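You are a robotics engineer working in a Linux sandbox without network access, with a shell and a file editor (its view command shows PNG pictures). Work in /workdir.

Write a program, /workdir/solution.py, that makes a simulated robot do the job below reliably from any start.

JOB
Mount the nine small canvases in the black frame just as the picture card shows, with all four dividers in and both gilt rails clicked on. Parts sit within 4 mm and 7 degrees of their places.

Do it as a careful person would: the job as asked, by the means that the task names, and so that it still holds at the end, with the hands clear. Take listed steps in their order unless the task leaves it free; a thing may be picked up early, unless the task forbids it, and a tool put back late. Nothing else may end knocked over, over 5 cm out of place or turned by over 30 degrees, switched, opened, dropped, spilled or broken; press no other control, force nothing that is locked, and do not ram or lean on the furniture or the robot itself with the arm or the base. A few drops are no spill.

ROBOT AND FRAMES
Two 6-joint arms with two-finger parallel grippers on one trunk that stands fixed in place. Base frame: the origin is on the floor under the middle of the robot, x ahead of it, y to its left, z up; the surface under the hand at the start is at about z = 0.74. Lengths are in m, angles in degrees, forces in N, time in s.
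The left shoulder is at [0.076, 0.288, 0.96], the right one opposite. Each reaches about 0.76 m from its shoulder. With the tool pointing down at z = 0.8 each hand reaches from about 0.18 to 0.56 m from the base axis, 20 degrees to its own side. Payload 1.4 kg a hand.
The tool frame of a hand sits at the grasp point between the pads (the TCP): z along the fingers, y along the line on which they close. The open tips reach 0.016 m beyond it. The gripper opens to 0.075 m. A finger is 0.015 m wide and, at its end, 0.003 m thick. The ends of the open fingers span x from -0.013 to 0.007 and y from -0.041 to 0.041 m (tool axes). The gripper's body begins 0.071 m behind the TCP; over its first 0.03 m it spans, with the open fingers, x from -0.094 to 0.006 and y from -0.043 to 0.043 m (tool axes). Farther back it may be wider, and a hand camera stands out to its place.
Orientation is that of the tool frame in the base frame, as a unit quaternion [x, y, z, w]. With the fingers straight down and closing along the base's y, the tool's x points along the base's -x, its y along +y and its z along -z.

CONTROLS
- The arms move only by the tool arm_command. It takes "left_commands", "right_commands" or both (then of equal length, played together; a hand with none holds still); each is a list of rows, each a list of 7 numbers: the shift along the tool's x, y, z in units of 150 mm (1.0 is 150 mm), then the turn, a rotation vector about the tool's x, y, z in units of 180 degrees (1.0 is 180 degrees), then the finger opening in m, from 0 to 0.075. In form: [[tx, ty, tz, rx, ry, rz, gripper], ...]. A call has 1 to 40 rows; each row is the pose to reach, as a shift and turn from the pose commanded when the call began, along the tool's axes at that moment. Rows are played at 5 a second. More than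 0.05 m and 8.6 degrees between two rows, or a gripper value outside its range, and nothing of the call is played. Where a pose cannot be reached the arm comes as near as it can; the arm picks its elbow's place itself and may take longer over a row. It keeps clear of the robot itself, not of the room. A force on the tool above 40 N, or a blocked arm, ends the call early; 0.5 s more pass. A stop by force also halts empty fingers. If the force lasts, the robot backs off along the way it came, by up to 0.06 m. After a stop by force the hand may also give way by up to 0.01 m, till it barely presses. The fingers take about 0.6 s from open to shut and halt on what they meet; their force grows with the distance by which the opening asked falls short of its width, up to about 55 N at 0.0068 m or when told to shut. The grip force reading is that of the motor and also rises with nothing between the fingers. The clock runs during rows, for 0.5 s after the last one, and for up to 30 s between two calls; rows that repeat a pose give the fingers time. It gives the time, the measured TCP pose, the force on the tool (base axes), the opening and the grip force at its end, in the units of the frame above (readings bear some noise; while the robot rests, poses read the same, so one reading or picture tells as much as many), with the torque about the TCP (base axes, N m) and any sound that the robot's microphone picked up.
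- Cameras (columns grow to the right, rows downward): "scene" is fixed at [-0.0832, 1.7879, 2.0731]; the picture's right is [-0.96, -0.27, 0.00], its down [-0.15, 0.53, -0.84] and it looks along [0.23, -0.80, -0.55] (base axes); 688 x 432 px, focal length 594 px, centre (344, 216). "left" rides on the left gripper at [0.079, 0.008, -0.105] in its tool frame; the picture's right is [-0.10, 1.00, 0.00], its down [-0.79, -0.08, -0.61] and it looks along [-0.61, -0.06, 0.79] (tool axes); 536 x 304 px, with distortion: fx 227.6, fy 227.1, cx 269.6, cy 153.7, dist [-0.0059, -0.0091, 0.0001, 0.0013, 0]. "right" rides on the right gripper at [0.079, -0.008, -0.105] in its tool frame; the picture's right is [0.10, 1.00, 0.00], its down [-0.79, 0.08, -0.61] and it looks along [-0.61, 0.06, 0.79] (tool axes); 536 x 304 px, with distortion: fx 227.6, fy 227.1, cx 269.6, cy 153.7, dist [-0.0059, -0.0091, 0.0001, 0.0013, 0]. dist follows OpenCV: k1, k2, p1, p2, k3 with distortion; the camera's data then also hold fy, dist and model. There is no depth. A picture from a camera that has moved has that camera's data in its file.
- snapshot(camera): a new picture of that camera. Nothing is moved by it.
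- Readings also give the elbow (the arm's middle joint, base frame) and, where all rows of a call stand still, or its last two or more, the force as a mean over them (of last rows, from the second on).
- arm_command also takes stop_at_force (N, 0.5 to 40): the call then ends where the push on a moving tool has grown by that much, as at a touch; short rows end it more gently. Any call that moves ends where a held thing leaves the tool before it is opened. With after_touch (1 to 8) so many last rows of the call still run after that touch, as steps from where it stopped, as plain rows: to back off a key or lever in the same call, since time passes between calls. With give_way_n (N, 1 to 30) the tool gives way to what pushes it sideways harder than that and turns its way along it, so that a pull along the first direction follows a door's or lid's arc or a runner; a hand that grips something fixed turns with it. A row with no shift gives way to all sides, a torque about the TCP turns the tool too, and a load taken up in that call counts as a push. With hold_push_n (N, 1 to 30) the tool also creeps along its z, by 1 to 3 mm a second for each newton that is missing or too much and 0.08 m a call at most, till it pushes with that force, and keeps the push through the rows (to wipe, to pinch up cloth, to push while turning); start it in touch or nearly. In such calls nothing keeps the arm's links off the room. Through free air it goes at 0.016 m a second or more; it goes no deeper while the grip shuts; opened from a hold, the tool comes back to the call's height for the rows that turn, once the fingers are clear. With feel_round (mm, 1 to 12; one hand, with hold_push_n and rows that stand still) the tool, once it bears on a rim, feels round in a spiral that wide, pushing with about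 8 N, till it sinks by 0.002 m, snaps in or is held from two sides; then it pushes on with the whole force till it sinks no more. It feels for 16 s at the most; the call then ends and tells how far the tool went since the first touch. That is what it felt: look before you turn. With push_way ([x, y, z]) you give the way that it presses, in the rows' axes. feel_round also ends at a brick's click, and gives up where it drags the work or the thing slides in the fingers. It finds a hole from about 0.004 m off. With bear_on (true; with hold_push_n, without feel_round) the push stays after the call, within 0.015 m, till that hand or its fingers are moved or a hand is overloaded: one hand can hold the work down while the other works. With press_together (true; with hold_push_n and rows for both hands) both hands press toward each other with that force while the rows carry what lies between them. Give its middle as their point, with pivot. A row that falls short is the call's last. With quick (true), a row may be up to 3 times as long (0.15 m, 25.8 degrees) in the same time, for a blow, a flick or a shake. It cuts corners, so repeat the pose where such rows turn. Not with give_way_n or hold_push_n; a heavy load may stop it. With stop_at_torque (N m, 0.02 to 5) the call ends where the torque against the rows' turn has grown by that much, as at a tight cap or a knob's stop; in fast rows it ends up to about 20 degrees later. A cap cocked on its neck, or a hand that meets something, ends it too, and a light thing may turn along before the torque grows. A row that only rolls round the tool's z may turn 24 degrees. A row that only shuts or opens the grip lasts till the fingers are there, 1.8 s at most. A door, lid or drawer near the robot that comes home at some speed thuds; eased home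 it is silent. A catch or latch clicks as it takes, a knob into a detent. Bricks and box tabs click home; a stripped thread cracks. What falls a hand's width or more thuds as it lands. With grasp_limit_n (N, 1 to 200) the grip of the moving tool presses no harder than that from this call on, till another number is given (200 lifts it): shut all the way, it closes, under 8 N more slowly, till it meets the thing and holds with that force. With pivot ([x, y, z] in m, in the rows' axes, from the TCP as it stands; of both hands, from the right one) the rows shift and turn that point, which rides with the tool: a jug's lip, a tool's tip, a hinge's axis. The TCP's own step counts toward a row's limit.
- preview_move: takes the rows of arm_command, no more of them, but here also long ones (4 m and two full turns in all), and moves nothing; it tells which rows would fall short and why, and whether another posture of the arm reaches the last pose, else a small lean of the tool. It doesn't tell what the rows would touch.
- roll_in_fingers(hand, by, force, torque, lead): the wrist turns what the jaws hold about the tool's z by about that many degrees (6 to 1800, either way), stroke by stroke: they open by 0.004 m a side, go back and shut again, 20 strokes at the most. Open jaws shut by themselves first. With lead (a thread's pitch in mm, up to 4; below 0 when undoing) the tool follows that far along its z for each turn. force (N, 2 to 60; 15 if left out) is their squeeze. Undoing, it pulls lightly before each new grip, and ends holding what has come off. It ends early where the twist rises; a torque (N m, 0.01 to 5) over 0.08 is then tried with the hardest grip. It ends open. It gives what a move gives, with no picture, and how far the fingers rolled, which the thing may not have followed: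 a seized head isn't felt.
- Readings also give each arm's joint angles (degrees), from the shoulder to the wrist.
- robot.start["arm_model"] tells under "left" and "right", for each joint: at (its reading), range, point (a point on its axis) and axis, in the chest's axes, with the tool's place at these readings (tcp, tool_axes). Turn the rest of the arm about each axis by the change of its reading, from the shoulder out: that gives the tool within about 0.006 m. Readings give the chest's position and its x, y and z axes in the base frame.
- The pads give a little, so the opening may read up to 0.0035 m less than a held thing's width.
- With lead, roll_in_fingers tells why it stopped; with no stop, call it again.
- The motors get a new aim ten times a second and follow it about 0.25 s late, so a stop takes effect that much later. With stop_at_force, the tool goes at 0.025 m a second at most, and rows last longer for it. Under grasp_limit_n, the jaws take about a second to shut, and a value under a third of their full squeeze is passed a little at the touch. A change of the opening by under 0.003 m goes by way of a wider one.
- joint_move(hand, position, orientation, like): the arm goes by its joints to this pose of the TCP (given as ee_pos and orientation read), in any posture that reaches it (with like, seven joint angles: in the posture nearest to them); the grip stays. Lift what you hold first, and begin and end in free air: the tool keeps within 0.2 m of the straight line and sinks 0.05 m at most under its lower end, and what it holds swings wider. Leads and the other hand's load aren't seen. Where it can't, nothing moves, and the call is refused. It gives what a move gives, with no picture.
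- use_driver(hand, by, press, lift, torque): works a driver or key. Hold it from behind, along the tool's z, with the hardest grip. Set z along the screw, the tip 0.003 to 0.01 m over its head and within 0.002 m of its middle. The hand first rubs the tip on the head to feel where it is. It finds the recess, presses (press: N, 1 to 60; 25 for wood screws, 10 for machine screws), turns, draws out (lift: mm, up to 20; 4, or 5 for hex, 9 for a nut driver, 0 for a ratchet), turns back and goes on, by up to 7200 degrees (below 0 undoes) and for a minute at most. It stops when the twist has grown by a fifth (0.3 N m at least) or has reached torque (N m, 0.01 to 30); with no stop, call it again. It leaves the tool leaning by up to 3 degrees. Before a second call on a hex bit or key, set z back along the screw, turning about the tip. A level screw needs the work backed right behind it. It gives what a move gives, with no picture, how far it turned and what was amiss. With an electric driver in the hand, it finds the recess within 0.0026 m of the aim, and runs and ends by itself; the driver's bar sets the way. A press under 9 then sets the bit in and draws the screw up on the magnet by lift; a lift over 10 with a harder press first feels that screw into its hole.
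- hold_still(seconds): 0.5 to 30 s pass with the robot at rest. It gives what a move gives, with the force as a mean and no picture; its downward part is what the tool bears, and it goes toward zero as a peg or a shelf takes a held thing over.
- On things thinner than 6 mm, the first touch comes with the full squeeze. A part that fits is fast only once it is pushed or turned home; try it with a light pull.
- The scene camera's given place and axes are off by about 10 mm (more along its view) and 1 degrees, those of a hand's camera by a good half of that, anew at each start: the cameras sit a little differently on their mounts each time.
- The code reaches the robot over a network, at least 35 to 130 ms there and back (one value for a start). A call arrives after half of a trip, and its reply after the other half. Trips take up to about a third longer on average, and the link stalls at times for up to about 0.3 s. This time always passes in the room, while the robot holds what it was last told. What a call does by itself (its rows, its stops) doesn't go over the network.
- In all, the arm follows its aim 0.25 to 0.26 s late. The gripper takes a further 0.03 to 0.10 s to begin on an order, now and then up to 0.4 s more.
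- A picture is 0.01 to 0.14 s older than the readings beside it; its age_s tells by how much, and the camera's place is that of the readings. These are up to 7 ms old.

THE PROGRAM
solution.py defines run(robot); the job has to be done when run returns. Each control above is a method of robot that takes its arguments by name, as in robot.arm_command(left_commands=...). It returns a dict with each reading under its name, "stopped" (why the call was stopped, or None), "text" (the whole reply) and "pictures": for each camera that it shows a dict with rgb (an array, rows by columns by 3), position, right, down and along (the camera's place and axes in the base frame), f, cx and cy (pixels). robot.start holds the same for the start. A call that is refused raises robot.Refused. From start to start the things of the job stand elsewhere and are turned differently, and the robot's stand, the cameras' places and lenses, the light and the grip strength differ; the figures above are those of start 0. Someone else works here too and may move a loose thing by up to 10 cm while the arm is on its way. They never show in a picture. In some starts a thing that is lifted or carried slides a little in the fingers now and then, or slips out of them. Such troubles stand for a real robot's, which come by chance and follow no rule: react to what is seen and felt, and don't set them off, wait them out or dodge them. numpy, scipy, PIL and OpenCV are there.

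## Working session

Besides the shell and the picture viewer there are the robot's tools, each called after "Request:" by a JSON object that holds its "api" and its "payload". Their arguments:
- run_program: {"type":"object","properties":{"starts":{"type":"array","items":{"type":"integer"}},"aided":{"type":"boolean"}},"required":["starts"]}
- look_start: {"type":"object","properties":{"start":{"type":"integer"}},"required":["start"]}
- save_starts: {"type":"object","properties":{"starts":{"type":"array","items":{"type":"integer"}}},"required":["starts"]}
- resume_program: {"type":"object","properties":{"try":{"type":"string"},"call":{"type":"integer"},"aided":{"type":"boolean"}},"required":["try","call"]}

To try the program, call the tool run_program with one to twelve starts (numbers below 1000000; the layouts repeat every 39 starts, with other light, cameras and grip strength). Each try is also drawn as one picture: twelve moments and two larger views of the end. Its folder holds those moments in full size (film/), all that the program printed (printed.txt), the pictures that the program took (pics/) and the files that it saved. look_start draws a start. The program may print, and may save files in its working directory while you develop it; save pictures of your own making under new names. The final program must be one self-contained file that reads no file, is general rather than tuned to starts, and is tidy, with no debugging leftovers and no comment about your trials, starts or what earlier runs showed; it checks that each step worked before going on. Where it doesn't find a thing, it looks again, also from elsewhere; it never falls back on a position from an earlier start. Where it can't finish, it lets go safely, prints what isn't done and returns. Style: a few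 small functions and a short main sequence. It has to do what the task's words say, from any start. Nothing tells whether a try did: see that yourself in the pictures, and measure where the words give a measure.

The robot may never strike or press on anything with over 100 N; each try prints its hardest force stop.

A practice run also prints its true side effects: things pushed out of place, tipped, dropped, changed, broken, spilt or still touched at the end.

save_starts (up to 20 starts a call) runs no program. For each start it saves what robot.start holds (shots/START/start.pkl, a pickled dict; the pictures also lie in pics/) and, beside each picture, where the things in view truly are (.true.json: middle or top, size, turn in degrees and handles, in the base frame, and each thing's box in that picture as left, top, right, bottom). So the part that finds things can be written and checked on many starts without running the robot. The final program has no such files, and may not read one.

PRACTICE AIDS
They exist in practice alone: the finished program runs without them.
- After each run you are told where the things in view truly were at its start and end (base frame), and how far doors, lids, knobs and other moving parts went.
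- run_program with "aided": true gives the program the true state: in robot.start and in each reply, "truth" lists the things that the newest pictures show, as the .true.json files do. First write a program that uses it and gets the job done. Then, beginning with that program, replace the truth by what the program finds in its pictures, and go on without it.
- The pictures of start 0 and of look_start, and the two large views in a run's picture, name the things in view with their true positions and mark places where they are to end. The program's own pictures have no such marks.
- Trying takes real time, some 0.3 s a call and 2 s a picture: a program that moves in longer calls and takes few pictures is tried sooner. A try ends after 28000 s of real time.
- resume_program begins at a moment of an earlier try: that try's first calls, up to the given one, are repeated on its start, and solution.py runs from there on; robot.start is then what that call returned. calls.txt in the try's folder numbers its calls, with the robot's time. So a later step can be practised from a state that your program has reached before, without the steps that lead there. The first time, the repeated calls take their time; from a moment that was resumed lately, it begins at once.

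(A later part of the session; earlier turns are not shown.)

```bash
cd /workdir; cat src/45_plan.py src/50_bench.py
```

```text
# ---------------------------------------------------------------- planning grips

LIFT = shift(0, 0, 0.045)
TIP_CORNERS = np.array([(x, y, z) for x, z in ((0.0055, 0.0159), (-0.0073, 0.0124)) for y in (-0.002, 0.002)])


def tip_at(point, hand):
    """The hand turned like the given one, with the fingers' lowest corner at a point."""
    corners = TIP_CORNERS @ hand[:3, :3].T
    return pose(hand[:3, :3], point - [*corners[:, :2].mean(0), corners[:, 2].min()])


def grips(shape):
    """Poses of the hand in a part's frame. Bars are held near one end, so that this end shows."""
    if shape is FRAME:
        return [turn(0, 0, side) @ tip_at(np.array([along, rim, 0.009]), hand_at(0, 0, 0, 0, lean))
                for side in (0, 90, 180, 270) for rim in (-0.107, 0.107) for along in (-0.06, 0) for lean in (0, 16, 32)]
    back = {SHORT: 0.058, LONG: 0.056, RAIL: 0.045}.get(shape)
    sides, leans = ((90, 270), range(0, 33, 8)) if back else ((0, 90, 180, 270), (-26, -13, 0, 10, 20, 30, 40))
    return [turn(0, 0, side) @ tip_at(np.array([-(back or 0.0003 * lean), 0, shape.height - 0.008]),
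                                      hand_at(0, 0, 0, 0, lean)) for side in sides for lean in leans]


def width(shape):
    """What lies between the fingers."""
    return 0.0295 if shape is FRAME else 2 * shape.half[0]


def hand_points(opening):
    """Corners of the fingers, the gripper's body and the camera, in the tool frame."""
    fingers = [(x, opening / 2 + y, z) for z, front, thick in
               ((0.014, -0.008, 0.003), (0.004, -0.015, 0.005), (-0.012, -0.029, 0.008), (-0.03, -0.045, 0.015))
               for x, y in ((0.006, thick), (front, thick), (front, 0))]
    body = [(x, y, z) for x, z in ((-0.094, -0.071), (0.096, -0.092), (0.111, -0.112)) for y in (0.012, 0.04)]
    points = np.array(fingers + body)
    return np.r_[points, points * [1, -1, 1]]


def outline(shape, room=0.0):
    """Points all over a part's underside, and some room round it."""
    x, y = (np.linspace(-half, half, int(half / 0.012) + 2) for half in shape.half + room)
    return np.array([(a, b, 0.004) for a in x for b in y])


def intrusion(poses, points, obstacles):
    """How deep the points, carried by each pose, reach into the obstacles (pose, half, height)."""
    world, depth = carried(poses, points), np.full(len(poses), -1.0)
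    for T, half, height in obstacles:
        local = apply(inverse(T), world)
        inside = np.minimum((half - np.abs(local[..., :2])).min(2), height - local[..., 2])
        depth = np.maximum(depth, inside.max(1))
    return depth


def effort(arm, hands):
    """How awkward it is for an arm to work at each of these poses."""
    spare = np.minimum(arm.reaches(hands), arm.reaches(LIFT @ hands))
    room = np.minimum(arm.rooms(hands), arm.rooms(LIFT @ hands)).min(0)
    lean = np.degrees(np.arccos(np.clip(-hands[..., 2, 2], -1, 1)))
    cost = (np.maximum(24 - spare, 0) / 10) ** 2 + (lean / 24) ** 2 + np.maximum(0.03 - room, 0) / 0.006
    cost = cost + 2.5 * (arm.glare.query(hands[..., :2, 3])[0] < 0.05)
    return np.where((spare > 6) & (room > 0), cost, np.inf)


def plan_hop(arms, shape, now, goals, spots, obstacles, failures):
    """The first move on the cheapest way from now to one of the goals, maybe by way of spots
    where the part is set down and taken anew: (cost, arm, grip, target, is it the goal).
    The more failures there were, the more the choice of grip is varied."""
    options = [(arm, G) for arm in arms for G in grips(shape)]
    first, last = np.zeros((2, len(options)))
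    ends, between = np.zeros(len(options), int), np.zeros((len(options), len(spots)))
    for k, (arm, G) in enumerate(options):
        cramped = intrusion((now @ G)[None], hand_points(width(shape) + 0.012), obstacles)[0]
        first[k] = effort(arm, now @ G) + max(cramped + 0.003, 0) / 0.001
        far = np.linalg.norm((np.array(goals) @ G)[:, :2, 3] - arm.base[:2], axis=1) - 0.52
        at_goals = 2 * effort(arm, np.array(goals) @ G) + (shape in DIVIDERS) * np.maximum(far, 0) / 0.015
        last[k], ends[k] = at_goals.min(), at_goals.argmin()
        between[k] = effort(arm, np.array(spots) @ G) if len(spots) else 0
    ahead = np.full(len(spots), np.inf)
    for _ in range(3):
        onward = np.minimum(last, (between + ahead).min(1, initial=np.inf))
        ahead = 2 + (between + onward[:, None]).min(0)
    total = first[:, None] + np.c_[last, between + ahead]
    whim = max(failures - 1, 0) * np.random.default_rng(failures).random((len(options), 1))
    k, way = np.unravel_index(np.argmin(total + whim), total.shape)
    return total[k, way], *options[k], spots[way - 1] if way else goals[ends[k]], way == 0


# ---------------------------------------------------------------- what lies where

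SEARCH = ((0.28, -45, 0.96, -30, 0), (0.42, -35, 0.96, -30, 0), (0.42, -25, 0.96, -10, 15),
          (0.22, -30, 0.96, -60, -8), (0.45, -40, 0.96, -45, 15))
SURVEY = ((0.28, -50, 0.94, -20, -8), (0.42, -30, 0.94, -15, 6), (0.42, -4, 0.94, 0, 6),
          (0.42, 22, 0.94, 10, 6), (0.22, 40, 0.94, 10, -8), (0.2, -10, 0.94, 0, -8))
CLOSER = tuple((radius, swing, 0.88, swing + 30, lean) for radius, lean in ((0.5, 12), (0.36, 0), (0.24, -8))
               for swing in (-45, -15, 15))
CARD_VIEWS = ((0.33, -25, 1.02, -28, 45), (0.4, -35, 0.98, -20, 45), (0.4, -10, 1.0, -45, 45))
CALIBRATION = ((0, 0, 0.3), (-60, 0, 0.25), (-25, 22, 0.3), (0, 28, 0.42), (0, 10, 0.42), (0, 22, 0.24),
               (60, 0, 0.25), (0, 0, 0.21))
PARKED = (0.26, 55, 0.96, 55, 0)


class Part:
    """A loose part has a pose on the bench; a mounted one has a place in the frame."""

    def __init__(self, shape):
        self.shape, self.pose, self.place = shape, None, None
        self.just_found, self.askew, self.moves, self.misses, self.failures = False, False, 0, 0, 0


class Bench:
    """The two arms and what they have seen of the frame, the card and the parts."""

    def __init__(self, robot):
        self.sounds, self.hold = [], None
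        self.arms = self.left, self.right = Arm(robot, 'left', 1, self.sounds), Arm(robot, 'right', -1, self.sounds)
        self.parts = [Part(shape) for shape in (*DIVIDERS, *DIVIDERS, *CANVASES, RAIL, RAIL)]
        self.places = {SHORT: [flat(x, 0, 0.006, 0) for x in (-0.033, 0.033)],
                       LONG: [flat(0, y, 0.006, 90) for y in (-0.033, 0.033)],
                       RAIL: [flat(x, 0, 0.016, 0) for x in (-0.107, 0.107)]}
        self.frame, self.body, self.fixed, self.busy = None, FRAME, [], set(self.arms)
        self.edge, self.span, self.hints, self.current, self.slides = None, None, [], None, 0

    @property
    def clicks(self):
        """How many rails are clicked on, by what has been heard."""
        return self.sounds.count('snap') - self.sounds.count('pop')

    def use(self, arm):
        """Parks the arms that are not this one."""
        for other in self.busy - {arm}:
            other.travel(other.around(*PARKED))
        self.busy = {arm} - {None}
        return arm

    def look_from(self, arm, choice):
        with contextlib.suppress(Trouble):
            self.use(arm).travel(arm.within(arm.around(*choice)))
        return arm.look()

    def look_at(self, points, rate=lambda eyes: 0):
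        """A picture of the points by the arm that sees them best."""
        arm = min(self.arms, key=lambda arm: np.linalg.norm(points.mean(0) - arm.base) - 0.15 * (arm in self.busy))
        self.use(arm).opening = 0
        arm.travel(arm.vantage(points, rate))
        return arm.look()

    def set_place(self, part, place):
        """Notes that a part is mounted, or no longer; the frame's model then shows that."""
        part.place, bars, canvases = place, frame_boxes(), []
        for other in self.parts:
            if other.place is not None:
                (bars if other.shape in BARS else canvases).extend(other.shape.boxes_at(other.place))
        self.body = Shape('frame', bars, 0.004, loose=canvases)

    def loose(self, but=None):
        return [part for part in self.parts if part.place is None and part.pose is not None and part is not but]

    def missing(self):
        return [part for part in self.parts if part.pose is None]

    def scene(self, part):
        """The bodies that may lie beside a part or hide it."""
        return [(self.body, self.frame)] + [(other.shape, other.pose) for other in self.loose(part)
                                            if distance(other.pose, part.pose) < 0.15]

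    def obstacles(self, but=None):
        return (self.fixed + [(part.pose, part.shape.half, part.shape.height) for part in self.loose(but)]
                + [(self.frame @ part.place, part.shape.half, part.shape.height)
                   for part in self.parts if part.place is not None])

    def free_spots(self, part, avoid=()):
        """Poses where a part may be set down: on the bench, and for bars on the frame's rim."""
        shape = part.shape
        poses = np.array([flat(x, y, BENCH, yaw_of(self.frame) + yaw)
                          for x in np.arange(max(self.edge + 0.04, 0.24), 0.52, 0.028)
                          for y in np.arange(-0.46, 0.44, 0.04)
                          for yaw in (range(0, 180, 15) if shape in BARS else range(0, 360, 30))])
        obstacles = self.obstacles(part) + [(T, FRAME.half, FRAME.height) for T in (self.frame, *avoid)]
        x, y, _ = np.moveaxis(carried(poses, outline(shape)), -1, 0)
        free = ((intrusion(poses, outline(shape), obstacles) < -0.018) & (x.min(1) > self.edge + 0.01)
                & (y.min(1) > self.span[0]) & (y.max(1) < self.span[1]))
        rims = np.array([self.frame @ flat(x, y, 0.016, 90) for x in (-0.011, 0.011) for y in (-0.112, 0.112)])
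        rim_free = intrusion(rims, outline(shape), self.obstacles(part)) < -0.005
        return [*poses[free], *rims[rim_free & (shape in BARS and not len(avoid))]]

    def calibrate(self, arm):
        """Finds the frame, and from many views of it how the arm and its camera truly stand."""
        TAG[0] = 'calibrate'  # DEV
        views = [self.look_from(arm, choice) for choice in SEARCH[:3]]
        arm.find_mount(views)
        arm.opening = 0
        for view in itertools.chain(views, (self.look_from(arm, choice) for choice in 2 * SEARCH)):
            frame, quality = find_frame(view, FRAME, view.on_plane([268, 110], BENCH)[0], 1)
            if quality < 0.6:
                continue
            centre, sightings, misfit = frame[:3, 3], [], np.inf
            bearing = np.degrees(np.arctan2(*(centre - arm.base)[1::-1]))
            for yaw, lean, away in CALIBRATION:
                arm.travel(arm.within(facing(centre, bearing + yaw, lean, away, 28)))
                view = arm.look()
                seen, quality = (view.fit(FRAME, frame, [0.015] * 3 + [4] * 3, (), (16, 10, 6, 4, 3, 2))
                                 if sightings else find_frame(view, FRAME, centre, 1))
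                if quality > 0.5:
                    sightings.append((arm.reading, inverse(view.camera) @ seen))
                    frame, misfit = arm.calibrate(sightings, levelled(frame if sightings[1:] else seen, BENCH))
            say('calibrate', arm.name, len(sightings), '%.2f' % misfit, arm.offsets, mm(frame))  # DEV
            if len(sightings) >= 6 and misfit < 2.5:
                self.frame = frame
                return
        raise Lost(f'the {arm.name} camera does not find the frame')

    def see_frame(self, view, held=()):
        """Corrects the frame's pose from a picture; tells whether it is where it was thought."""
        for slack, searches in ((1, (12, 8, 5, 3, 2)), (3, (24, 20, 14, 10, 6, 4, 2))):
            seen, quality = view.fit(self.body, self.frame, (0.005 * slack, 0.005 * slack, 0.004, 1, 1, 1.5 * slack),
                                     held, searches)
            say('    frame %.2f' % quality, mm(inverse(self.frame) @ seen))  # DEV
            if quality > 0.55:
                self.frame = seen
                return True
        return False

    def heights_at(self, T):
        """The heights above the bench that a stray part may lie at here."""
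        near = (distance(T, self.frame) < 0.24, any(distance(T, part.pose) < 0.1 for part in self.loose()))
        return BENCH + np.array([0.006, 0.016, 0.028] if near[0] else [0.011, 0.022] if near[1] else [])

    def find_frame_again(self, arm):
        """Looks for the frame from above; what the hand holds stays in it."""
        TAG[0] = 'frame again'  # DEV
        for choice in 2 * SEARCH:
            view = self.look_from(arm, choice)
            frame, quality = find_frame(view, self.body, self.frame[:3, 3], 0.2, self.frame)
            say('  frame again %.2f' % quality)  # DEV
            if quality > 0.55:
                self.frame = frame
                return
        raise Lost('the frame is not found')

    def check_frame(self, points=outline(FRAME)[::7], rate=lambda eyes: 0):
        """A picture of points of the frame, in which the frame's pose is found anew."""
        view = self.look_at(apply(self.frame, points), rate)
        if not self.see_frame(view):
            self.find_frame_again(*self.busy)
            view = self.look_at(apply(self.frame, points), rate)
            self.see_frame(view)
        return view

    def read_card(self):
        TAG[0] = 'card'  # DEV
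        views = []
        for choice in CARD_VIEWS:
            views += [self.look_from(arm, choice) for arm in (self.right, self.left)]
            card = find_card(views)
            order = read_card(views, card)
            if order:
                self.places.update({shape: [flat(*cell, 0.006, 0)] for shape, cell in zip(order, CELLS)})
                self.left.card = self.right.card = card
                self.fixed.append((card @ shift(0.056, 0.018, 0), np.array([0.21, 0.098]), 0.265))
                return
        raise Lost('the picture card is not read')

    def detect(self, view, shapes, heights=lambda T: ()):
        """The sightings of these shapes in a picture that may be loose parts, best first."""
        middle = view.on_plane([268, 90], BENCH)[0]
        found = [seen for shape in CANVASES if shape in shapes for seen in find_canvas(view, shape, middle, 0.35, heights)]
        for kinds in (DIVIDERS, (RAIL,)):
            found += find_bars(view, kinds, middle, 0.3, heights) if set(shapes) & set(kinds) else []
        return sorted((seen for seen in found if seen.quality > 0.22
                       and 0.15 < seen.pose[0, 3] < 0.92 and abs(seen.pose[1, 3]) < 0.7
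                       and room_to_card(self.left.card, np.linspace(seen.eye, seen.pose[:3, 3], 40)) > 0.017),
                      key=lambda seen: -seen.quality)

    def is_known(self, seen):
        """Whether a sighting shows a part whose place is known."""
        for part in self.parts:
            if part.pose is not None and (part.shape in BARS) == (seen.shape in BARS):
                T = part.pose if part.place is None else self.frame @ part.place
                spots = np.array([seen.pose, sighted(seen.eye, seen.pose, T[2, 3])])[:, :3, 3]
                over = np.abs(apply(inverse(T), spots))[:, :2] < part.shape.half + (0.007, 0.015)
                alike = abs(T[:3, 0] @ seen.pose[:3, 0]) > 0.9 if seen.shape in BARS else seen.quality < 0.68
                if alike and over.all(1).any():
                    return True
        return False

    def adopt(self, found, doubt=0.0):
        """Gives the missing parts the poses of their sure sightings; returns the unsure ones."""
        for seen in found:
            part = next((part for part in self.missing() if part.shape is seen.shape), None)
            if part and seen.quality > (0.55 if part.shape in BARS else 0.68) - doubt and not self.is_known(seen):
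                beside = [(self.frame, FRAME.half, 1)] + [(other.pose, other.shape.half, 1) for other in self.loose()]
                height = seen.pose[2, 3] - BENCH
                on_rest = part.shape in DIVIDERS and abs(height - REST_HEIGHT) < 0.005
                part.askew = (intrusion(seen.pose[None], outline(part.shape), beside)[0] > 0
                              or (height > 0.005 and not on_rest))
                part.pose, part.just_found = seen.pose, doubt > 0
                if on_rest and not part.askew:
                    self.add_rest(part)
                say('  found', part.shape.name, mm(part.pose), '%.2f' % seen.quality, 'askew' * bool(part.askew))  # DEV
        wanted = [part.shape for part in self.missing()]
        return [seen for seen in found if seen.shape in wanted and not self.is_known(seen)]

    def add_rest(self, divider):
        self.fixed.append((levelled(divider.pose, BENCH), np.array([0.024, 0.075]), REST_HEIGHT))

    def survey(self):
        """Finds the parts, the rest under the dividers and the free part of the bench."""
        TAG[0] = 'survey'  # DEV
        views = {arm: [self.look_from(arm, choice) for choice in SURVEY] for arm in self.arms}
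        found = sorted((seen for arm, shapes in zip(self.arms, (BARS, CANVASES)) for view in views[arm]
                        for seen in self.detect(view, shapes)), key=lambda seen: -seen.quality)
        rest, quality = find_rest(views[self.left], found)
        say('  rest %.2f' % quality, rest is not None and mm(rest))  # DEV
        if quality > 0.5:
            for part, (_, place) in zip(self.parts, ON_REST):
                part.pose = rest @ place
                self.add_rest(part)
        self.hints = [seen.pose for seen in self.adopt(found)[:6]]
        self.locate()
        for part in self.parts: report(self, part, sum(views.values(), []))  # DEV
        self.edge = find_bench_edge(views[self.left] + views[self.right])
        self.left.glare = self.right.glare = find_glare(views[self.left] + views[self.right])
        ys = np.concatenate([apply(part.pose, outline(part.shape))[:, 1] for part in self.loose()])
        self.span = max(ys.min(), -0.5), min(ys.max() + 0.02, 0.5)
        for part in self.loose():
            if part.shape in DIVIDERS and part.pose[2, 3] < BENCH + 0.007:
                self.add_rest(part)

    def forget(self, part, hint):
        """Notes that a part has to be looked for. Those like it may have moved along with it."""
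        alike = [other for other in self.loose(part) if other.shape is part.shape or {other.shape, part.shape} == set(DIVIDERS)]
        self.hints += [hint] + [other.pose for other in alike]
        for other in (part, *alike):
            other.pose = None

    def look_closely(self, T, earlier):
        """A close picture of what lies round a pose, not from the directions of earlier ones."""
        size = 0.1 if any(part.shape in BARS for part in self.missing()) else 0.07
        square = np.array([(x, y, 0) for x in (-1, 1) for y in (-1, 1)])
        points = np.r_[size * square, 0.03 * square, 0.01 * square] + (*T[:2, 3], BENCH + 0.01)
        return self.look_at(points, lambda eyes: sum(3.0 * (unit(eyes) @ way > 0.94) for way in earlier))

    def locate(self):
        """Looks for the missing parts: near the hints first, then all over the bench."""
        TAG[0] = 'locate'  # DEV
        arms = self.arms if any(part.shape in BARS for part in self.missing()) else self.arms[::-1]
        stations = [(arm, choice) for choices in (SURVEY, CLOSER) for arm in arms for choice in choices]
        looks = []
        if any(part.shape in BARS for part in self.missing()):
            self.check_frame()
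        while self.missing():
            shapes = [part.shape for part in self.missing()]
            if self.hints:
                T = self.hints.pop(0)
                earlier = [way for spot, way in looks if distance(spot, T) < 0.05]
                if len(earlier) < 2:
                    view = self.look_closely(T, earlier)
                    looks.append((T, unit(view.camera[:3, 3] - T[:3, 3])))
                    self.hints += [seen.pose for seen in self.adopt(self.detect(view, shapes, self.heights_at), 0.14)[:1]]
            elif stations:
                found = self.detect(self.look_from(*stations.pop(0)), shapes, self.heights_at)
                self.hints = [seen.pose for seen in self.adopt(found)[:2]]
            else:
                raise Lost(f'a {shapes[0].name} is not found')
        self.hints = []
```

```bash
cd /workdir; sed -n 1,270p src/60_job.py
```

```text
# ---------------------------------------------------------------- handling the parts

# A stroke is a list of (rows, across, height over the rim, roll, pitch, push, stir, sweep) in mm,
# degrees and N. A divider dips one lower edge into its slots and is led against their walls.
DIVIDER_STROKE = ((0, -2, 5, 10, 0, 0, 3, 0), (6, -2, -1, 10, 1.2, 0.5, 3, 0), (7, -2, -2, 10, 1.8, 1.5, 2, 3.5),
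                  (7, -2, -3, 10, 0.8, 2, 2, 3.5), (12, 5, -5, 10, 1.8, 2, 2, 3.5), (9, 2, -8, 2, 3.5, 2.5, 3, 3),
                  (6, 0, -10, 0, 4.5, 3, 3, 0), (3, 0, -10, 0, 4.5, 2, 0, 0))
CANVAS_STROKE = ((0, 0, 4, 0, 0, 0, 3, 0), (9, 0, -3, 0, 0, 0, 4, 0), (9, 0, -10, 0, 0, 1.5, 5, 0),
                 (3, 0, -10, 0, 0, 1, 0, 0))
RAIL_STROKE = ((0, 0, 4, 0, 0, 0, 3, 0), (9, 0, -2, 0, 0.7, 0, 4, 0), (12, 0, -7, 0, 1.5, 1.5, 5, 2),
               (9, 0, -7, 0, 2, 8, 4, 0), (3, 0, -7, 0, 2, 8, 0, 0), (3, 0, -7, 0, 2, 1, 0, 0))
STROKES = {SHORT: (0.01, DIVIDER_STROKE), LONG: (0.005, DIVIDER_STROKE), RAIL: (0.007, RAIL_STROKE)}


class Hold:
    """A part in a hand. Its axes are turned so that x points the way that the hand faces."""

    def __init__(self, arm, part, grip):
        self.arm, self.part, self.shape = arm, part, part.shape
        self.facing = turn(0, 0, 90 * round(yaw_of(grip) / 90))
        self.in_hand = inverse(grip)

    @property
    def pose(self):
        return self.arm.hand @ self.in_hand

    @property
    def gripped(self):
        return abs(self.arm.gap - width(self.shape) + 0.001) < 0.0035

    def hand_for(self, T):
        return T @ inverse(self.in_hand)

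    def spread(self, along, across, up, roll, pitch, yaw):
        crosswise = abs(self.facing[0, 0]) < 0.5
        return (across, along, up, pitch, roll, yaw) if crosswise else (along, across, up, roll, pitch, yaw)

    def see(self, view, others):
        """Corrects how the part lies in the fingers from a picture."""
        if not self.gripped:
            raise Trouble(f'the {self.shape.name} is not in the fingers')
        if self.shape in BARS:
            spread = self.spread(0.002, 0.001, 0.0003, 0.3, 0.3, 1)
            seen, quality = view.fit(self.shape, self.pose, spread, others, (8, 5, 3, 2, 2))
            say('    ends', [(mm(inverse(seen) @ T)[1], round(q, 2)) for T, q in (view.slide(self.shape, seen, r, 0.0015, others) for r in (0.002, 0.014))])  # DEV
        else:
            slid = [self.facing @ shift(x, 0, 0) @ turn(0, pitch, 0) @ inverse(self.facing)
                    for x in (-0.016, -0.008, 0, 0.008, 0.016) for pitch in (-10, 0, 10)]
            seen, quality = view.seek(self.shape, self.pose, self.spread(0.002, 0.001, 0.001, 0.5, 2, 1), others, slid)
        say('    held %.2f' % quality, mm(inverse(self.pose @ self.facing) @ seen @ self.facing), truth_of(view, self.shape, seen @ self.facing), 'n', view.n)  # DEV
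        if quality > 0.4:
            self.in_hand = inverse(view.hand) @ seen
        self.arm.load = apply(self.in_hand, outline(self.shape))

    def level(self):
        """Takes the part to have turned level between the pads, as it does when pressed down."""
        about = levelled(self.arm.hand, self.arm.hand[2, 3] - 0.012)
        pitch = to_vector(inverse(about) @ self.pose @ self.facing)[4]
        self.in_hand = inverse(self.arm.hand) @ about @ turn(0, -pitch, 0) @ inverse(about) @ self.pose


def release(bench):
    """Opens the fingers a little and lifts them off the part."""
    hold, bench.hold = bench.hold, None
    arm, hold.arm.load = hold.arm, np.zeros((0, 3))
    if hold.part.pose is not None:
        hold.part.pose = hold.pose
    arm.fingers(max(width(hold.shape), arm.gap) + 0.006)
    say('    opened', bench.sounds[-2:]) if hold.shape is RAIL else 0  # DEV
    arm.move(LIFT @ arm.goal)


def see_loose(bench, view, part):
    """Corrects a loose part's pose from close by; a part that is not there becomes a missing one."""
    shape, trusted, part.just_found = part.shape, part.just_found, False
    if shape in BARS:
        seen, quality = fit_bar(view, shape, part.pose, 0.004 if part.askew else 0.015, bench.scene(part))
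    else:
        starts = [shift(x, y, 0) for x, y in itertools.product(np.linspace(-0.02, 0.02, 5), repeat=2)]
        seen, quality = view.seek(shape, part.pose, (0.01, 0.01, 0.005, 0.5, 0.5, 4), bench.scene(part), starts)
        motifs = motif_turns(view, shape, seen) + [0.25, 0, 0, 0]
        seen, quality = seen @ turn(0, 0, 90 * motifs.argmax()), min(quality, 0.15 + motifs.max())
    say('    loose %.2f' % quality, mm(inverse(part.pose) @ seen), 'ends %.2f' % view.slide(part.shape, seen, 0.003, 0.0015, bench.scene(part))[1] if part.shape in BARS else motifs, truth_of(view, part.shape, seen), 'n', view.n)  # DEV
    kind = divider_kind(view, seen) if shape in DIVIDERS and quality > 0.5 and not part.askew else shape
    others = [other for other in bench.loose(part) if other.shape is kind and kind is not shape]
    if others:
        say('  WRONG KIND')  # DEV
        bench.forget(part, part.pose)
        others[0].pose, others[0].askew = seen, False
    elif quality > 0.45:
        part.pose = seen
    elif not trusted:
        bench.forget(part, part.pose)
    return part.pose is not None


def close_in(bench, hold, grip):
    """Lowers the open fingers round a part by sight; gives how the part then lies off its aim."""
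    arm, part = hold.arm, hold.part
    for _ in range(2):
        arm.settle(levelled(part.pose, part.pose[2, 3]) @ grip, 0.0015)
        view = arm.look()
        seen, quality = view.fit(part.shape, part.pose, (0.003, 0.003, 0.002, 0.3, 0.3, 2), bench.scene(part), (6, 4, 2, 2))
        part.pose = seen if quality > 0.4 else part.pose
        miss = to_vector(inverse(hold.pose @ hold.facing) @ part.pose @ hold.facing)
        say('    at %.2f' % quality, mm(from_vector(miss)), truth_of(view, part.shape, part.pose), 'n', view.n)  # DEV
        if np.abs(miss[:3]).max() < 0.003:
            break
    return miss


def pick(bench, arm, part, grip):
    """Takes a part and lifts it; tells whether it lay where it was thought."""
    TAG[0] = 'pick ' + part.shape.name  # DEV
    shape, planned = part.shape, part.pose
    deeper = min(0.004 + 0.004 * part.misses, 0.014) if part.askew else 0.0015 * (part.misses > 0)
    grip = shift(0, 0, -deeper) @ grip
    openings = width(shape) + np.array([0.018, 0.012, 0.007])
    depths = [intrusion((planned @ grip)[None], hand_points(o), bench.obstacles(part))[0] for o in openings]
    opening = openings[np.argmin(np.maximum(depths, -0.003))]
    bench.use(arm).opening = OPEN if shape in DIVIDERS else opening
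    arm.travel(LIFT @ planned @ grip)
    if (not see_loose(bench, arm.look(), part) or distance(part.pose, planned) > 0.015
            or np.abs(part.pose - planned)[:2, :2].max() > 0.15):
        return False
    if shape in DIVIDERS:
        arm.fingers(opening)
    hold = Hold(arm, part, grip)
    if part.askew:
        arm.settle(shift(0, 0, 0.016 + deeper) @ levelled(part.pose, part.pose[2, 3]) @ grip, 0.0015)
        arm.move(levelled(part.pose, part.pose[2, 3]) @ grip, 0.004)
        miss = to_vector(inverse(hold.pose @ hold.facing) @ part.pose @ hold.facing)
    else:
        miss = close_in(bench, hold, grip)
        if miss[2] < -0.005:
            raise Trouble(f'the fingers do not get round the {shape.name}')
    hold.in_hand = inverse(grip) @ hold.facing @ from_vector(miss * [1, 0, 1, 0, 1, 0]) @ inverse(hold.facing)
    bench.hold = hold
    arm.fingers(0)
    say('    gap %.1f' % (arm.gap * 1000))  # DEV
    if not hold.gripped:
        part.misses += 1
        raise Trouble(f'the fingers missed the {shape.name}')
    arm.move(LIFT @ arm.goal)
    hold.see(arm.look(), bench.scene(part))
    return True


def line_up(bench, place, tolerance):
    """Brings the held part to a pose in the frame by sight; tells whether the frame was there."""
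    hold, arm = bench.hold, bench.hold.arm
    for attempt in range(4):
        view = arm.look()
        if not bench.see_frame(view, [(hold.shape, hold.pose)]):
            return False
        hold.see(view, [(bench.body, bench.frame)])
        miss = to_vector(inverse(bench.frame @ place) @ hold.pose)
        say('   line up', attempt, mm(from_vector(miss)))  # DEV
        if np.hypot(*miss[:2]) < tolerance and abs(miss[2]) < 0.002 and abs(np.radians(miss[5])) * hold.shape.half[1] < tolerance:
            break
        arm.settle(hold.hand_for(bench.frame @ place), 0.6 * tolerance)
    return True


def best_spot(bench):
    """The free spot on the bench that the held part is most easily set down on."""
    hold = bench.hold
    spots = np.array([T for T in bench.free_spots(hold.part) if T[2, 3] < BENCH + 0.008])
    return spots[np.argmin(effort(hold.arm, hold.hand_for(spots)) + 5 * np.linalg.norm(spots[:, :3, 3] - hold.pose[:3, 3], axis=1))]


def set_down(bench, spot):
    """Sets the held part down on the bench or the frame's rim."""
    hold, arm = bench.hold, bench.hold.arm
    TAG[0] = 'set down ' + hold.shape.name  # DEV
    arm.travel(hold.hand_for(LIFT @ spot))
    if spot[2, 3] > BENCH + 0.008:
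        place = inverse(bench.frame) @ spot
        if not line_up(bench, shift(0, 0, 0.008) @ place, 0.002):
            bench.find_frame_again(arm)
            return set_down(bench, best_spot(bench))
        spot = bench.frame @ place
    else:
        arm.settle(hold.hand_for(shift(0, 0, 0.008) @ spot), 0.003)
    down = hold.hand_for(spot)
    arm.play(stirred(arm.path(arm.goal, shift(*2 * arm.pressed(down)) @ down, 0.002), [0.003] * 20) + [shift(*arm.pressed(down)) @ down] * 2)
    say('   set down', mm(inverse(spot) @ hold.pose))  # DEV
    too_high = hold.pose[2, 3] > spot[2, 3] + 0.008
    release(bench)
    hold.part.pose, hold.part.askew, hold.part.misses = levelled(hold.part.pose, spot[2, 3]), False, 0
    if too_high:
        bench.fixed.append((levelled(spot, BENCH), np.array([0.01, 0.01]), 0.005))
        bench.forget(hold.part, spot)


def jog(bench, seat):
    """Shoves a divider to and fro between loose fingers, so that a raised end drops in."""
    hold, arm = bench.hold, bench.hold.arm
    arm.goal, arm.trim = arm.hand, np.zeros(6)
    arm.fingers(width(hold.shape) + 0.0016)
    rows = [hold.hand_for(seat @ shift(x, 0, 0.003)) for x in 0.0055 * np.sin(np.linspace(0, 2 * np.pi, 34))]
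    arm.play(stirred(rows, [0.002] * len(rows)))


def insert(bench, place):
    """Lines the held part up with its place and works it in; tells whether it went down."""
    hold, arm = bench.hold, bench.hold.arm
    TAG[0] = 'insert ' + hold.shape.name  # DEV
    rim, keys = STROKES.get(hold.shape, (0.01, CANVAS_STROKE))
    rows = np.concatenate([np.linspace(a[1:], b[1:], b[0] + 1)[:-1] for a, b in zip(keys, keys[1:])])
    wall = np.sign(apply(inverse(bench.frame @ place @ hold.facing), arm.base)[1])
    pivot = shift((inverse(hold.in_hand @ hold.facing))[0, 3], wall * hold.shape.half[0], 0.005 * (hold.shape is LONG))
    way = [place @ hold.facing @ shift(sweep / 1000 * np.sin(k * 0.9), wall * across / 1000, max(rim + height / 1000, 0))
           @ pivot @ turn(-wall * roll, pitch, 0) @ inverse(pivot) @ inverse(hold.facing)
           for k, (across, height, roll, pitch, _, _, sweep) in enumerate(rows)]
    arm.travel(hold.hand_for(LIFT @ bench.frame @ place))
    clicks = bench.clicks
    for attempt in range(3):
        if attempt:
            arm.move(hold.hand_for(shift(0, 0, 0.006) @ bench.frame @ way[0]))
        if not line_up(bench, way[0], 0.0007):
            arm.move(LIFT @ arm.goal)
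            bench.find_frame_again(arm)
            return False
        give = arm.pressed(arm.hand)
        hands = [shift(*push * give) @ hold.hand_for(bench.frame @ T) for T, push in zip(way, rows[:, 4])]
        arm.play(stirred(hands, rows[:, 5] / 1000 * (1 + attempt / 2)))
        hold.level()
        view = arm.look()
        bench.see_frame(view, [(hold.shape, hold.pose)])
        miss = to_vector(inverse(bench.frame @ place @ hold.facing) @ hold.pose @ hold.facing)
        say('   stroke', attempt, mm(from_vector(miss)), bench.sounds, truth_in_frame(view, hold.shape, place), 'n', view.n)  # DEV
        if hold.shape in DIVIDERS and miss[2] > 0.2 * rim:
            jog(bench, bench.frame @ place)
        if hold.shape in DIVIDERS or miss[2] < 0.45 * rim or bench.clicks > clicks:
            return True
        if hold.shape is RAIL:
            hold.in_hand = hold.in_hand @ shift(0, 0, np.clip(rim - miss[2], -0.004, 0.002))
    arm.move(LIFT @ arm.goal)
    return False


def press_home(bench, place, clicks):
    """Presses on a rail with the shut fingers until that many rails are clicked on."""
    TAG[0] = 'press'  # DEV
    for push in (8, 14):
        if bench.clicks >= clicks:
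            return
        arm, grip = min(itertools.product(bench.arms, grips(RAIL)), key=lambda choice:
                        effort(choice[0], bench.frame @ place @ choice[1]) - (choice[0] in bench.busy))
        bench.use(arm).opening = 0
        arm.travel(LIFT @ bench.frame @ place @ grip)
        if not bench.see_frame(arm.look(), [(RAIL, bench.frame @ place)]):
            bench.find_frame_again(arm)
            continue
        top = shift(0, 0, 0.008) @ bench.frame @ place @ grip
        arm.settle(shift(0, 0, 0.008) @ top, 0.002)
        forces = np.r_[np.linspace(0, push, 12), [push] * 4, np.linspace(push, 0, 4)]
        arm.play(stirred([shift(*force * arm.pressed(top)) @ top for force in forces], [0.002] * 20))
        say('   pressed', push, bench.sounds, mm(inverse(top) @ arm.hand))  # DEV
        arm.move(LIFT @ top)


def side_views(bench, place, points):
    """Two pictures of a place in the frame from either side, each with the frame's pose in it."""
    views = []
    for side in (1, -1):
        view = bench.check_frame(apply(place, points), lambda eyes: 4 * np.abs(
```

```bash
cd /workdir; sed -n 271,530p src/60_job.py; cat build.py
```

```text
            unit(eyes) @ (bench.frame @ place)[:3, 0] - 0.5 * side))
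        views.append((view, bench.frame))
    return views


def sits(bench, shape, place, views):
    """Whether a part sits in its place. An end that lies too high shows off to either side."""
    ends = np.array([(0, y, shape.height) for y in (-shape.half[1], shape.half[1])])
    offsets, slopes, qualities, motifs = [], [], [], []
    for view, frame in views:
        seat = frame @ place
        seen, quality = view.fit(shape, seat, (0.004, 0.003, 0.0001, 0.05, 0.05, 3), [(bench.body, frame)], (8, 5, 3, 2))
        points = apply(inverse(seat) @ seen, ends)
        rays = apply(inverse(seat), view.camera[:3, 3]) - points
        motifs.append(motif_turns(view, shape, seen) if shape in CANVASES else np.eye(4)[0])
        offsets, slopes, qualities = offsets + [points - ends], slopes + [rays / rays[:, 2:]], qualities + [quality]
    apart, parallax = (slopes[0] - slopes[1])[:, 0], (offsets[1] - offsets[0])[:, 0]
    heights = parallax * apart / (apart ** 2 + 0.05)
    off = np.mean(offsets, 0) + np.mean(slopes, 0) * heights[:, None]
    say('   sits', shape.name, np.ravel(qualities), np.max(motifs, 0), 'apart %.2f' % apart.mean(), 'off', np.ravel(off * 1000).round(1), truth_in_frame(view, shape, place), 'n', view.n)  # DEV
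    motifs = np.max(motifs, 0)
    return (min(qualities) > 0.35 and max(qualities) > 0.48 and motifs[0] > max(0.15, *motifs[1:]) and heights.max() < 0.003
            and np.abs(off[:, 0]).max() < 0.0033 and abs(off[:, 1].mean()) < 0.0038)


def confirm(bench, part, place, clicked=False):
    """Looks whether a part sits in its place, and notes it as mounted or as lying askew."""
    TAG[0] = 'check ' + part.shape.name  # DEV
    bench.set_place(part, place)
    try:
        views = side_views(bench, place, outline(part.shape, 0.015))
    finally:
        bench.set_place(part, None)
    if sits(bench, part.shape, place, views) or clicked:
        bench.set_place(part, place)
    else:
        part.pose, part.askew, part.failures = bench.frame @ shift(0, 0, 0.002) @ place, True, part.failures + 1


def hook_pose(bench, arm, part):
    """The shut fingers lying over a canvas's far edge, as steeply as the arm's reach allows."""
    out = unit((part.pose[:3, 3] - arm.base) * [1, 1, 0])
    beyond = part.shape.half[0] / np.abs(out @ part.pose[:3, :2]).max() + 0.009
    tip = part.pose[:3, 3] + beyond * out + (0, 0, part.shape.height - 0.003)
    bearing = np.degrees(np.arctan2(out[1], out[0]))
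    choices = np.array(list(itertools.product(range(-20, 21, 10), range(30, 70, 3), (95, -95),
                                              (0, 0.003, 0.006, 0.02, 0.05))))
    hands = np.array([tip_at(tip - short * out, hand_at(0, 0, 0, bearing + yaw, lean) @ turn(0, 0, roll))
                      for yaw, lean, roll, short in choices])
    obstacles = bench.obstacles(part) + [(flat(0, 0, BENCH, 0), 9, 0.01)]
    cost = (np.maximum(14 - arm.reaches(hands), 0) + np.abs(choices) @ (0.1, 0.05, 0, 1500)
            + 100 * (intrusion(hands, hand_points(0)[-12:], obstacles) > 0)
            + 500 * np.maximum(0.01 - arm.rooms(hands)[1], 0))
    say('   fetch', mm(part.pose), cost.min(), choices[cost.argmin()], arm.reaches(hands[cost.argmin()]), arm.rooms(hands[cost.argmin()]))  # DEV
    return hands[cost.argmin()], shift(*-0.05 * out)


def fetch(bench, part):
    """Draws a canvas that is too far to grasp a little nearer."""
    TAG[0] = 'fetch ' + part.shape.name  # DEV
    arm = bench.use(min(bench.arms, key=lambda arm: np.linalg.norm(part.pose[:3, 3] - arm.base)))
    arm.opening, planned = 0, part.pose
    arm.travel(arm.within(LIFT @ hook_pose(bench, arm, part)[0], 4))
    if not see_loose(bench, arm.look(), part) or distance(part.pose, planned) > 0.025:
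        return
    hand, pull = hook_pose(bench, arm, part)
    if distance(hand, part.pose) < 0.022:
        raise Lost(f'the {part.shape.name} lies out of reach')
    arm.settle(shift(0, 0, 0.012) @ hand, 0.003)
    press = shift(*1.5 * arm.pressed(pull @ hand))
    arm.play(arm.path(arm.goal, press @ hand, 0.006) + arm.path(press @ hand, press @ pull @ hand, 0.005))
    arm.move(LIFT @ pull @ hand)
    part.pose = pull @ part.pose


def open_places(bench, part):
    """The places in the frame that are open for a part."""
    taken = [other.place for other in bench.parts if other.place is not None and other.shape is part.shape]
    return [place @ turn(0, 0, yaw) for place in bench.places[part.shape] for yaw in ((0, 180) if part.shape in BARS else (0,))
            if all(distance(place, other) > 0.01 for other in taken)]


def plan(bench, part, targets, spots):
    frame = [(bench.frame, FRAME.half, FRAME.height)] if part.pose[2, 3] < BENCH + 0.004 else []
    return plan_hop(bench.arms, part.shape, part.pose, targets, spots, bench.obstacles(part) + frame, part.failures)


def advance(bench, part, clear_of=()):
    """Moves a part once: into its place, or to where it lies flat, can be taken better or is clear
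    of the frame's way."""
    checkpoint(bench, part)  # DEV
    bench.current, part.moves = part, part.moves + 1
    if part.moves > 24:
        raise Lost(f'a {part.shape.name} does not go into its place')
    spots, places, aside = bench.free_spots(part, clear_of), open_places(bench, part), part.askew or len(clear_of)
    cost, arm, grip, target, final = plan(bench, part, *(spots, []) if aside else ([bench.frame @ T for T in places], spots))
    say('%.0f' % max(a.reply['time_s'] for a in bench.arms), 'PLAN', part.shape.name, '%.1f' % cost, arm.name, 'side %.0f lean %.0f' % (yaw_of(grip), 180 - tilt_of(grip)), mm(part.pose)[[0, 1, 2, 5]].round(), mm(target)[[0, 1, 2, 5]].round(), final and not aside, 'askew' * bool(part.askew))  # DEV
    place, clicks = min(places, key=lambda T: np.abs(bench.frame @ T - target).sum()), bench.clicks
    if cost > 16 and part.shape in CANVASES and part.pose[0, 3] > 0.46 and not aside:
        fetch(bench, part)
    elif cost == np.inf:
        raise Lost(f'no way is found to move a {part.shape.name}')
    elif not pick(bench, arm, part, grip):
        return
    elif aside or not final:
        set_down(bench, target)
    elif not insert(bench, place):
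        part.failures += 1
        set_down(bench, best_spot(bench))
    else:
        release(bench)
        if part.shape is RAIL:
            press_home(bench, place, clicks + 1)
        confirm(bench, part, place, bench.clicks > clicks)


def let_go(bench):
    """After trouble: sets down what is still held and lifts the empty hand. A part that was in
    the fingers has to be looked for."""
    hold = bench.hold
    if hold and hold.gripped:
        with contextlib.suppress(Trouble):
            hold.arm.move(hold.arm.within(LIFT @ hold.arm.goal))
            set_down(bench, best_spot(bench))
    if bench.hold:
        bench.forget(hold.part, hold.pose)
        with contextlib.suppress(Trouble):
            release(bench)
    for arm in bench.busy:
        with contextlib.suppress(Trouble):
            arm.move(arm.within(shift(0, 0, max(BENCH + 0.1 - arm.hand[2, 3], 0)) @ arm.hand))


def way_for_frame(bench):
    """The way that the frame is best slid along, or None, and the parts that lie in that way."""
    frame, ideal = bench.frame, max(0.38, bench.edge + 0.11)

    def awkward(T):
        return ((T[0, 3] - ideal) / (0.025 if T[0, 3] < ideal else 0.04)) ** 2 + abs(T[1, 3] + 0.01) / 0.1

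    options = [(awkward(frame) - 1, None, [])]
    for x, y in itertools.product(ideal + np.array([-0.02, -0.01, 0, 0.02, 0.05]), np.arange(-0.06, 0.061, 0.02)):
        way = np.array([shift(share * (x - frame[0, 3]), share * y, 0) @ frame for share in np.linspace(0.3, 1, 5)])
        blocking = [part for part in bench.loose() if part.pose[2, 3] < BENCH + 0.007
                    and intrusion(way, outline(FRAME), [(part.pose, part.shape.half, part.shape.height)]).max() > -0.008]
        if intrusion(way, outline(FRAME), bench.fixed).max() < -0.008:
            options.append((awkward(way[-1]) + 0.7 * len(blocking), way, blocking))
    return min(options, key=lambda option: option[0])[1:]


def slide_frame(bench, target):
    """Grips the frame's rim and slides the frame to a target."""
    TAG[0] = 'draw frame'  # DEV
    cost, arm, grip, _, _ = plan_hop(bench.arms, FRAME, bench.frame, [target], [], bench.obstacles(), bench.slides - 1)
    say('   slide %.1f' % cost, arm.name, mm(grip))  # DEV
    if cost == np.inf:
        return
    bench.use(arm).opening, planned = width(FRAME) + 0.014, bench.frame
    arm.travel(LIFT @ planned @ grip)
    if bench.see_frame(arm.look()) and distance(bench.frame, planned) < 0.02:
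        arm.settle(levelled(bench.frame, bench.frame[2, 3]) @ grip, 0.002)
        arm.fingers(0)
        in_hand = inverse(arm.hand) @ bench.frame
        try:
            arm.play([shift(*share * (target - planned)[:3, 3]) @ arm.goal for share in [*np.linspace(0, 1, 25), 1, 1]])
        finally:
            arm.fingers(width(FRAME) + 0.014)
            bench.frame = levelled(arm.hand @ in_hand, BENCH)
            arm.move(LIFT @ arm.goal)
    if not bench.see_frame(arm.look()):
        bench.find_frame_again(arm)


def next_part(bench):
    """What lies askew first; then grey dividers, white ones, the canvases from near to far, rails."""
    def rank(part):
        return (not part.askew, {SHORT: 0, LONG: 1, RAIL: 3}.get(part.shape, 2), part is not bench.current,
                np.linalg.norm(part.pose[:3, 3] - bench.right.base))
    return min(bench.loose(), key=rank)


def next_step(bench):
    """While the frame holds no canvas it is kept where both arms work well; then a part is moved."""
    part, (way, blocking) = next_part(bench), (None, [])
    if bench.slides < 8 and not part.askew and all(other.place is None for other in bench.parts if other.shape in CANVASES):
        way, blocking = way_for_frame(bench)
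    if way is None:
        advance(bench, part)
    elif blocking:
        say('CLEAR', mm(bench.frame), mm(way[-1]), [part.shape.name for part in blocking])  # DEV
        advance(bench, min(blocking, key=lambda part: part.pose[1, 3]), way)
    else:
        say('DRAW', mm(bench.frame), mm(way[-1]))  # DEV
        bench.current, bench.slides = None, bench.slides + 1
        slide_frame(bench, way[-1])


def inspect(bench):
    """Presses home a rail that has come off its pins, and looks once more at the canvases and
    rails; those that do not sit count as loose again."""
    for place in bench.places[RAIL]:
        press_home(bench, place, 2)
    TAG[0] = 'inspect'  # DEV
    views = side_views(bench, pose(), outline(FRAME)[::7])
    for part in bench.parts:
        if part.shape not in DIVIDERS:
            place = part.place
            bench.set_place(part, None)
            if sits(bench, part.shape, place, views):
                bench.set_place(part, place)
            else:
                confirm(bench, part, place, part.shape is RAIL and bench.clicks == 2)


def prepare(bench):
    for arm in bench.arms:
        bench.calibrate(arm)
    bench.read_card()
    bench.survey()


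def assemble(bench):
    for _ in range(200):
        try:
            bench.locate()
            if not bench.loose():
                inspect(bench)
            if not bench.loose():
                return
            next_step(bench)
        except Trouble as trouble:
            print('Trouble:', trouble)
            say('  TROUBLE', trouble)  # DEV
            if bench.current:
                bench.current.failures += 1
            let_go(bench)


def run(robot):
    bench = Bench(robot)
    try:
        prepare(bench)
        assemble(bench)
    except (Trouble, Lost, robot.Refused) as reason:
        print('Stopped:', reason)
        let_go(bench)
    with contextlib.suppress(Trouble):
        bench.use(None)
    missing = [part.shape.name for part in bench.parts if part.place is None]
    if missing or bench.clicks < 2:
        print(f"Not mounted: {', '.join(missing) or 'none'}. Rails clicked on: {bench.clicks} of 2.")
    else:
        print('All parts are mounted, and both rails are clicked on.')
# concatenates the sources without the DEV lines into final.py
import glob
s=''.join(open(f).read() for f in sorted(glob.glob('/workdir/src/[0-9]*.py')))
s=''.join(l for l in s.splitlines(True) if not l.rstrip().endswith('# DEV'))
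open('/workdir/final.py','w').write(s); compile(s,'final','exec')
print(len(s.splitlines()),'lines; longest',max(map(len,s.splitlines())),'over 100:',sum(len(l)>100 for l in s.splitlines()))
full=''.join(open(f).read() for f in sorted(glob.glob('/workdir/src/[0-9]*.py')))
dev=''.join(l for l in open('/workdir/dev.py') if not l.startswith('for _f in'))
open('/workdir/full.py','w').write(full+'\n\n'+dev)
```

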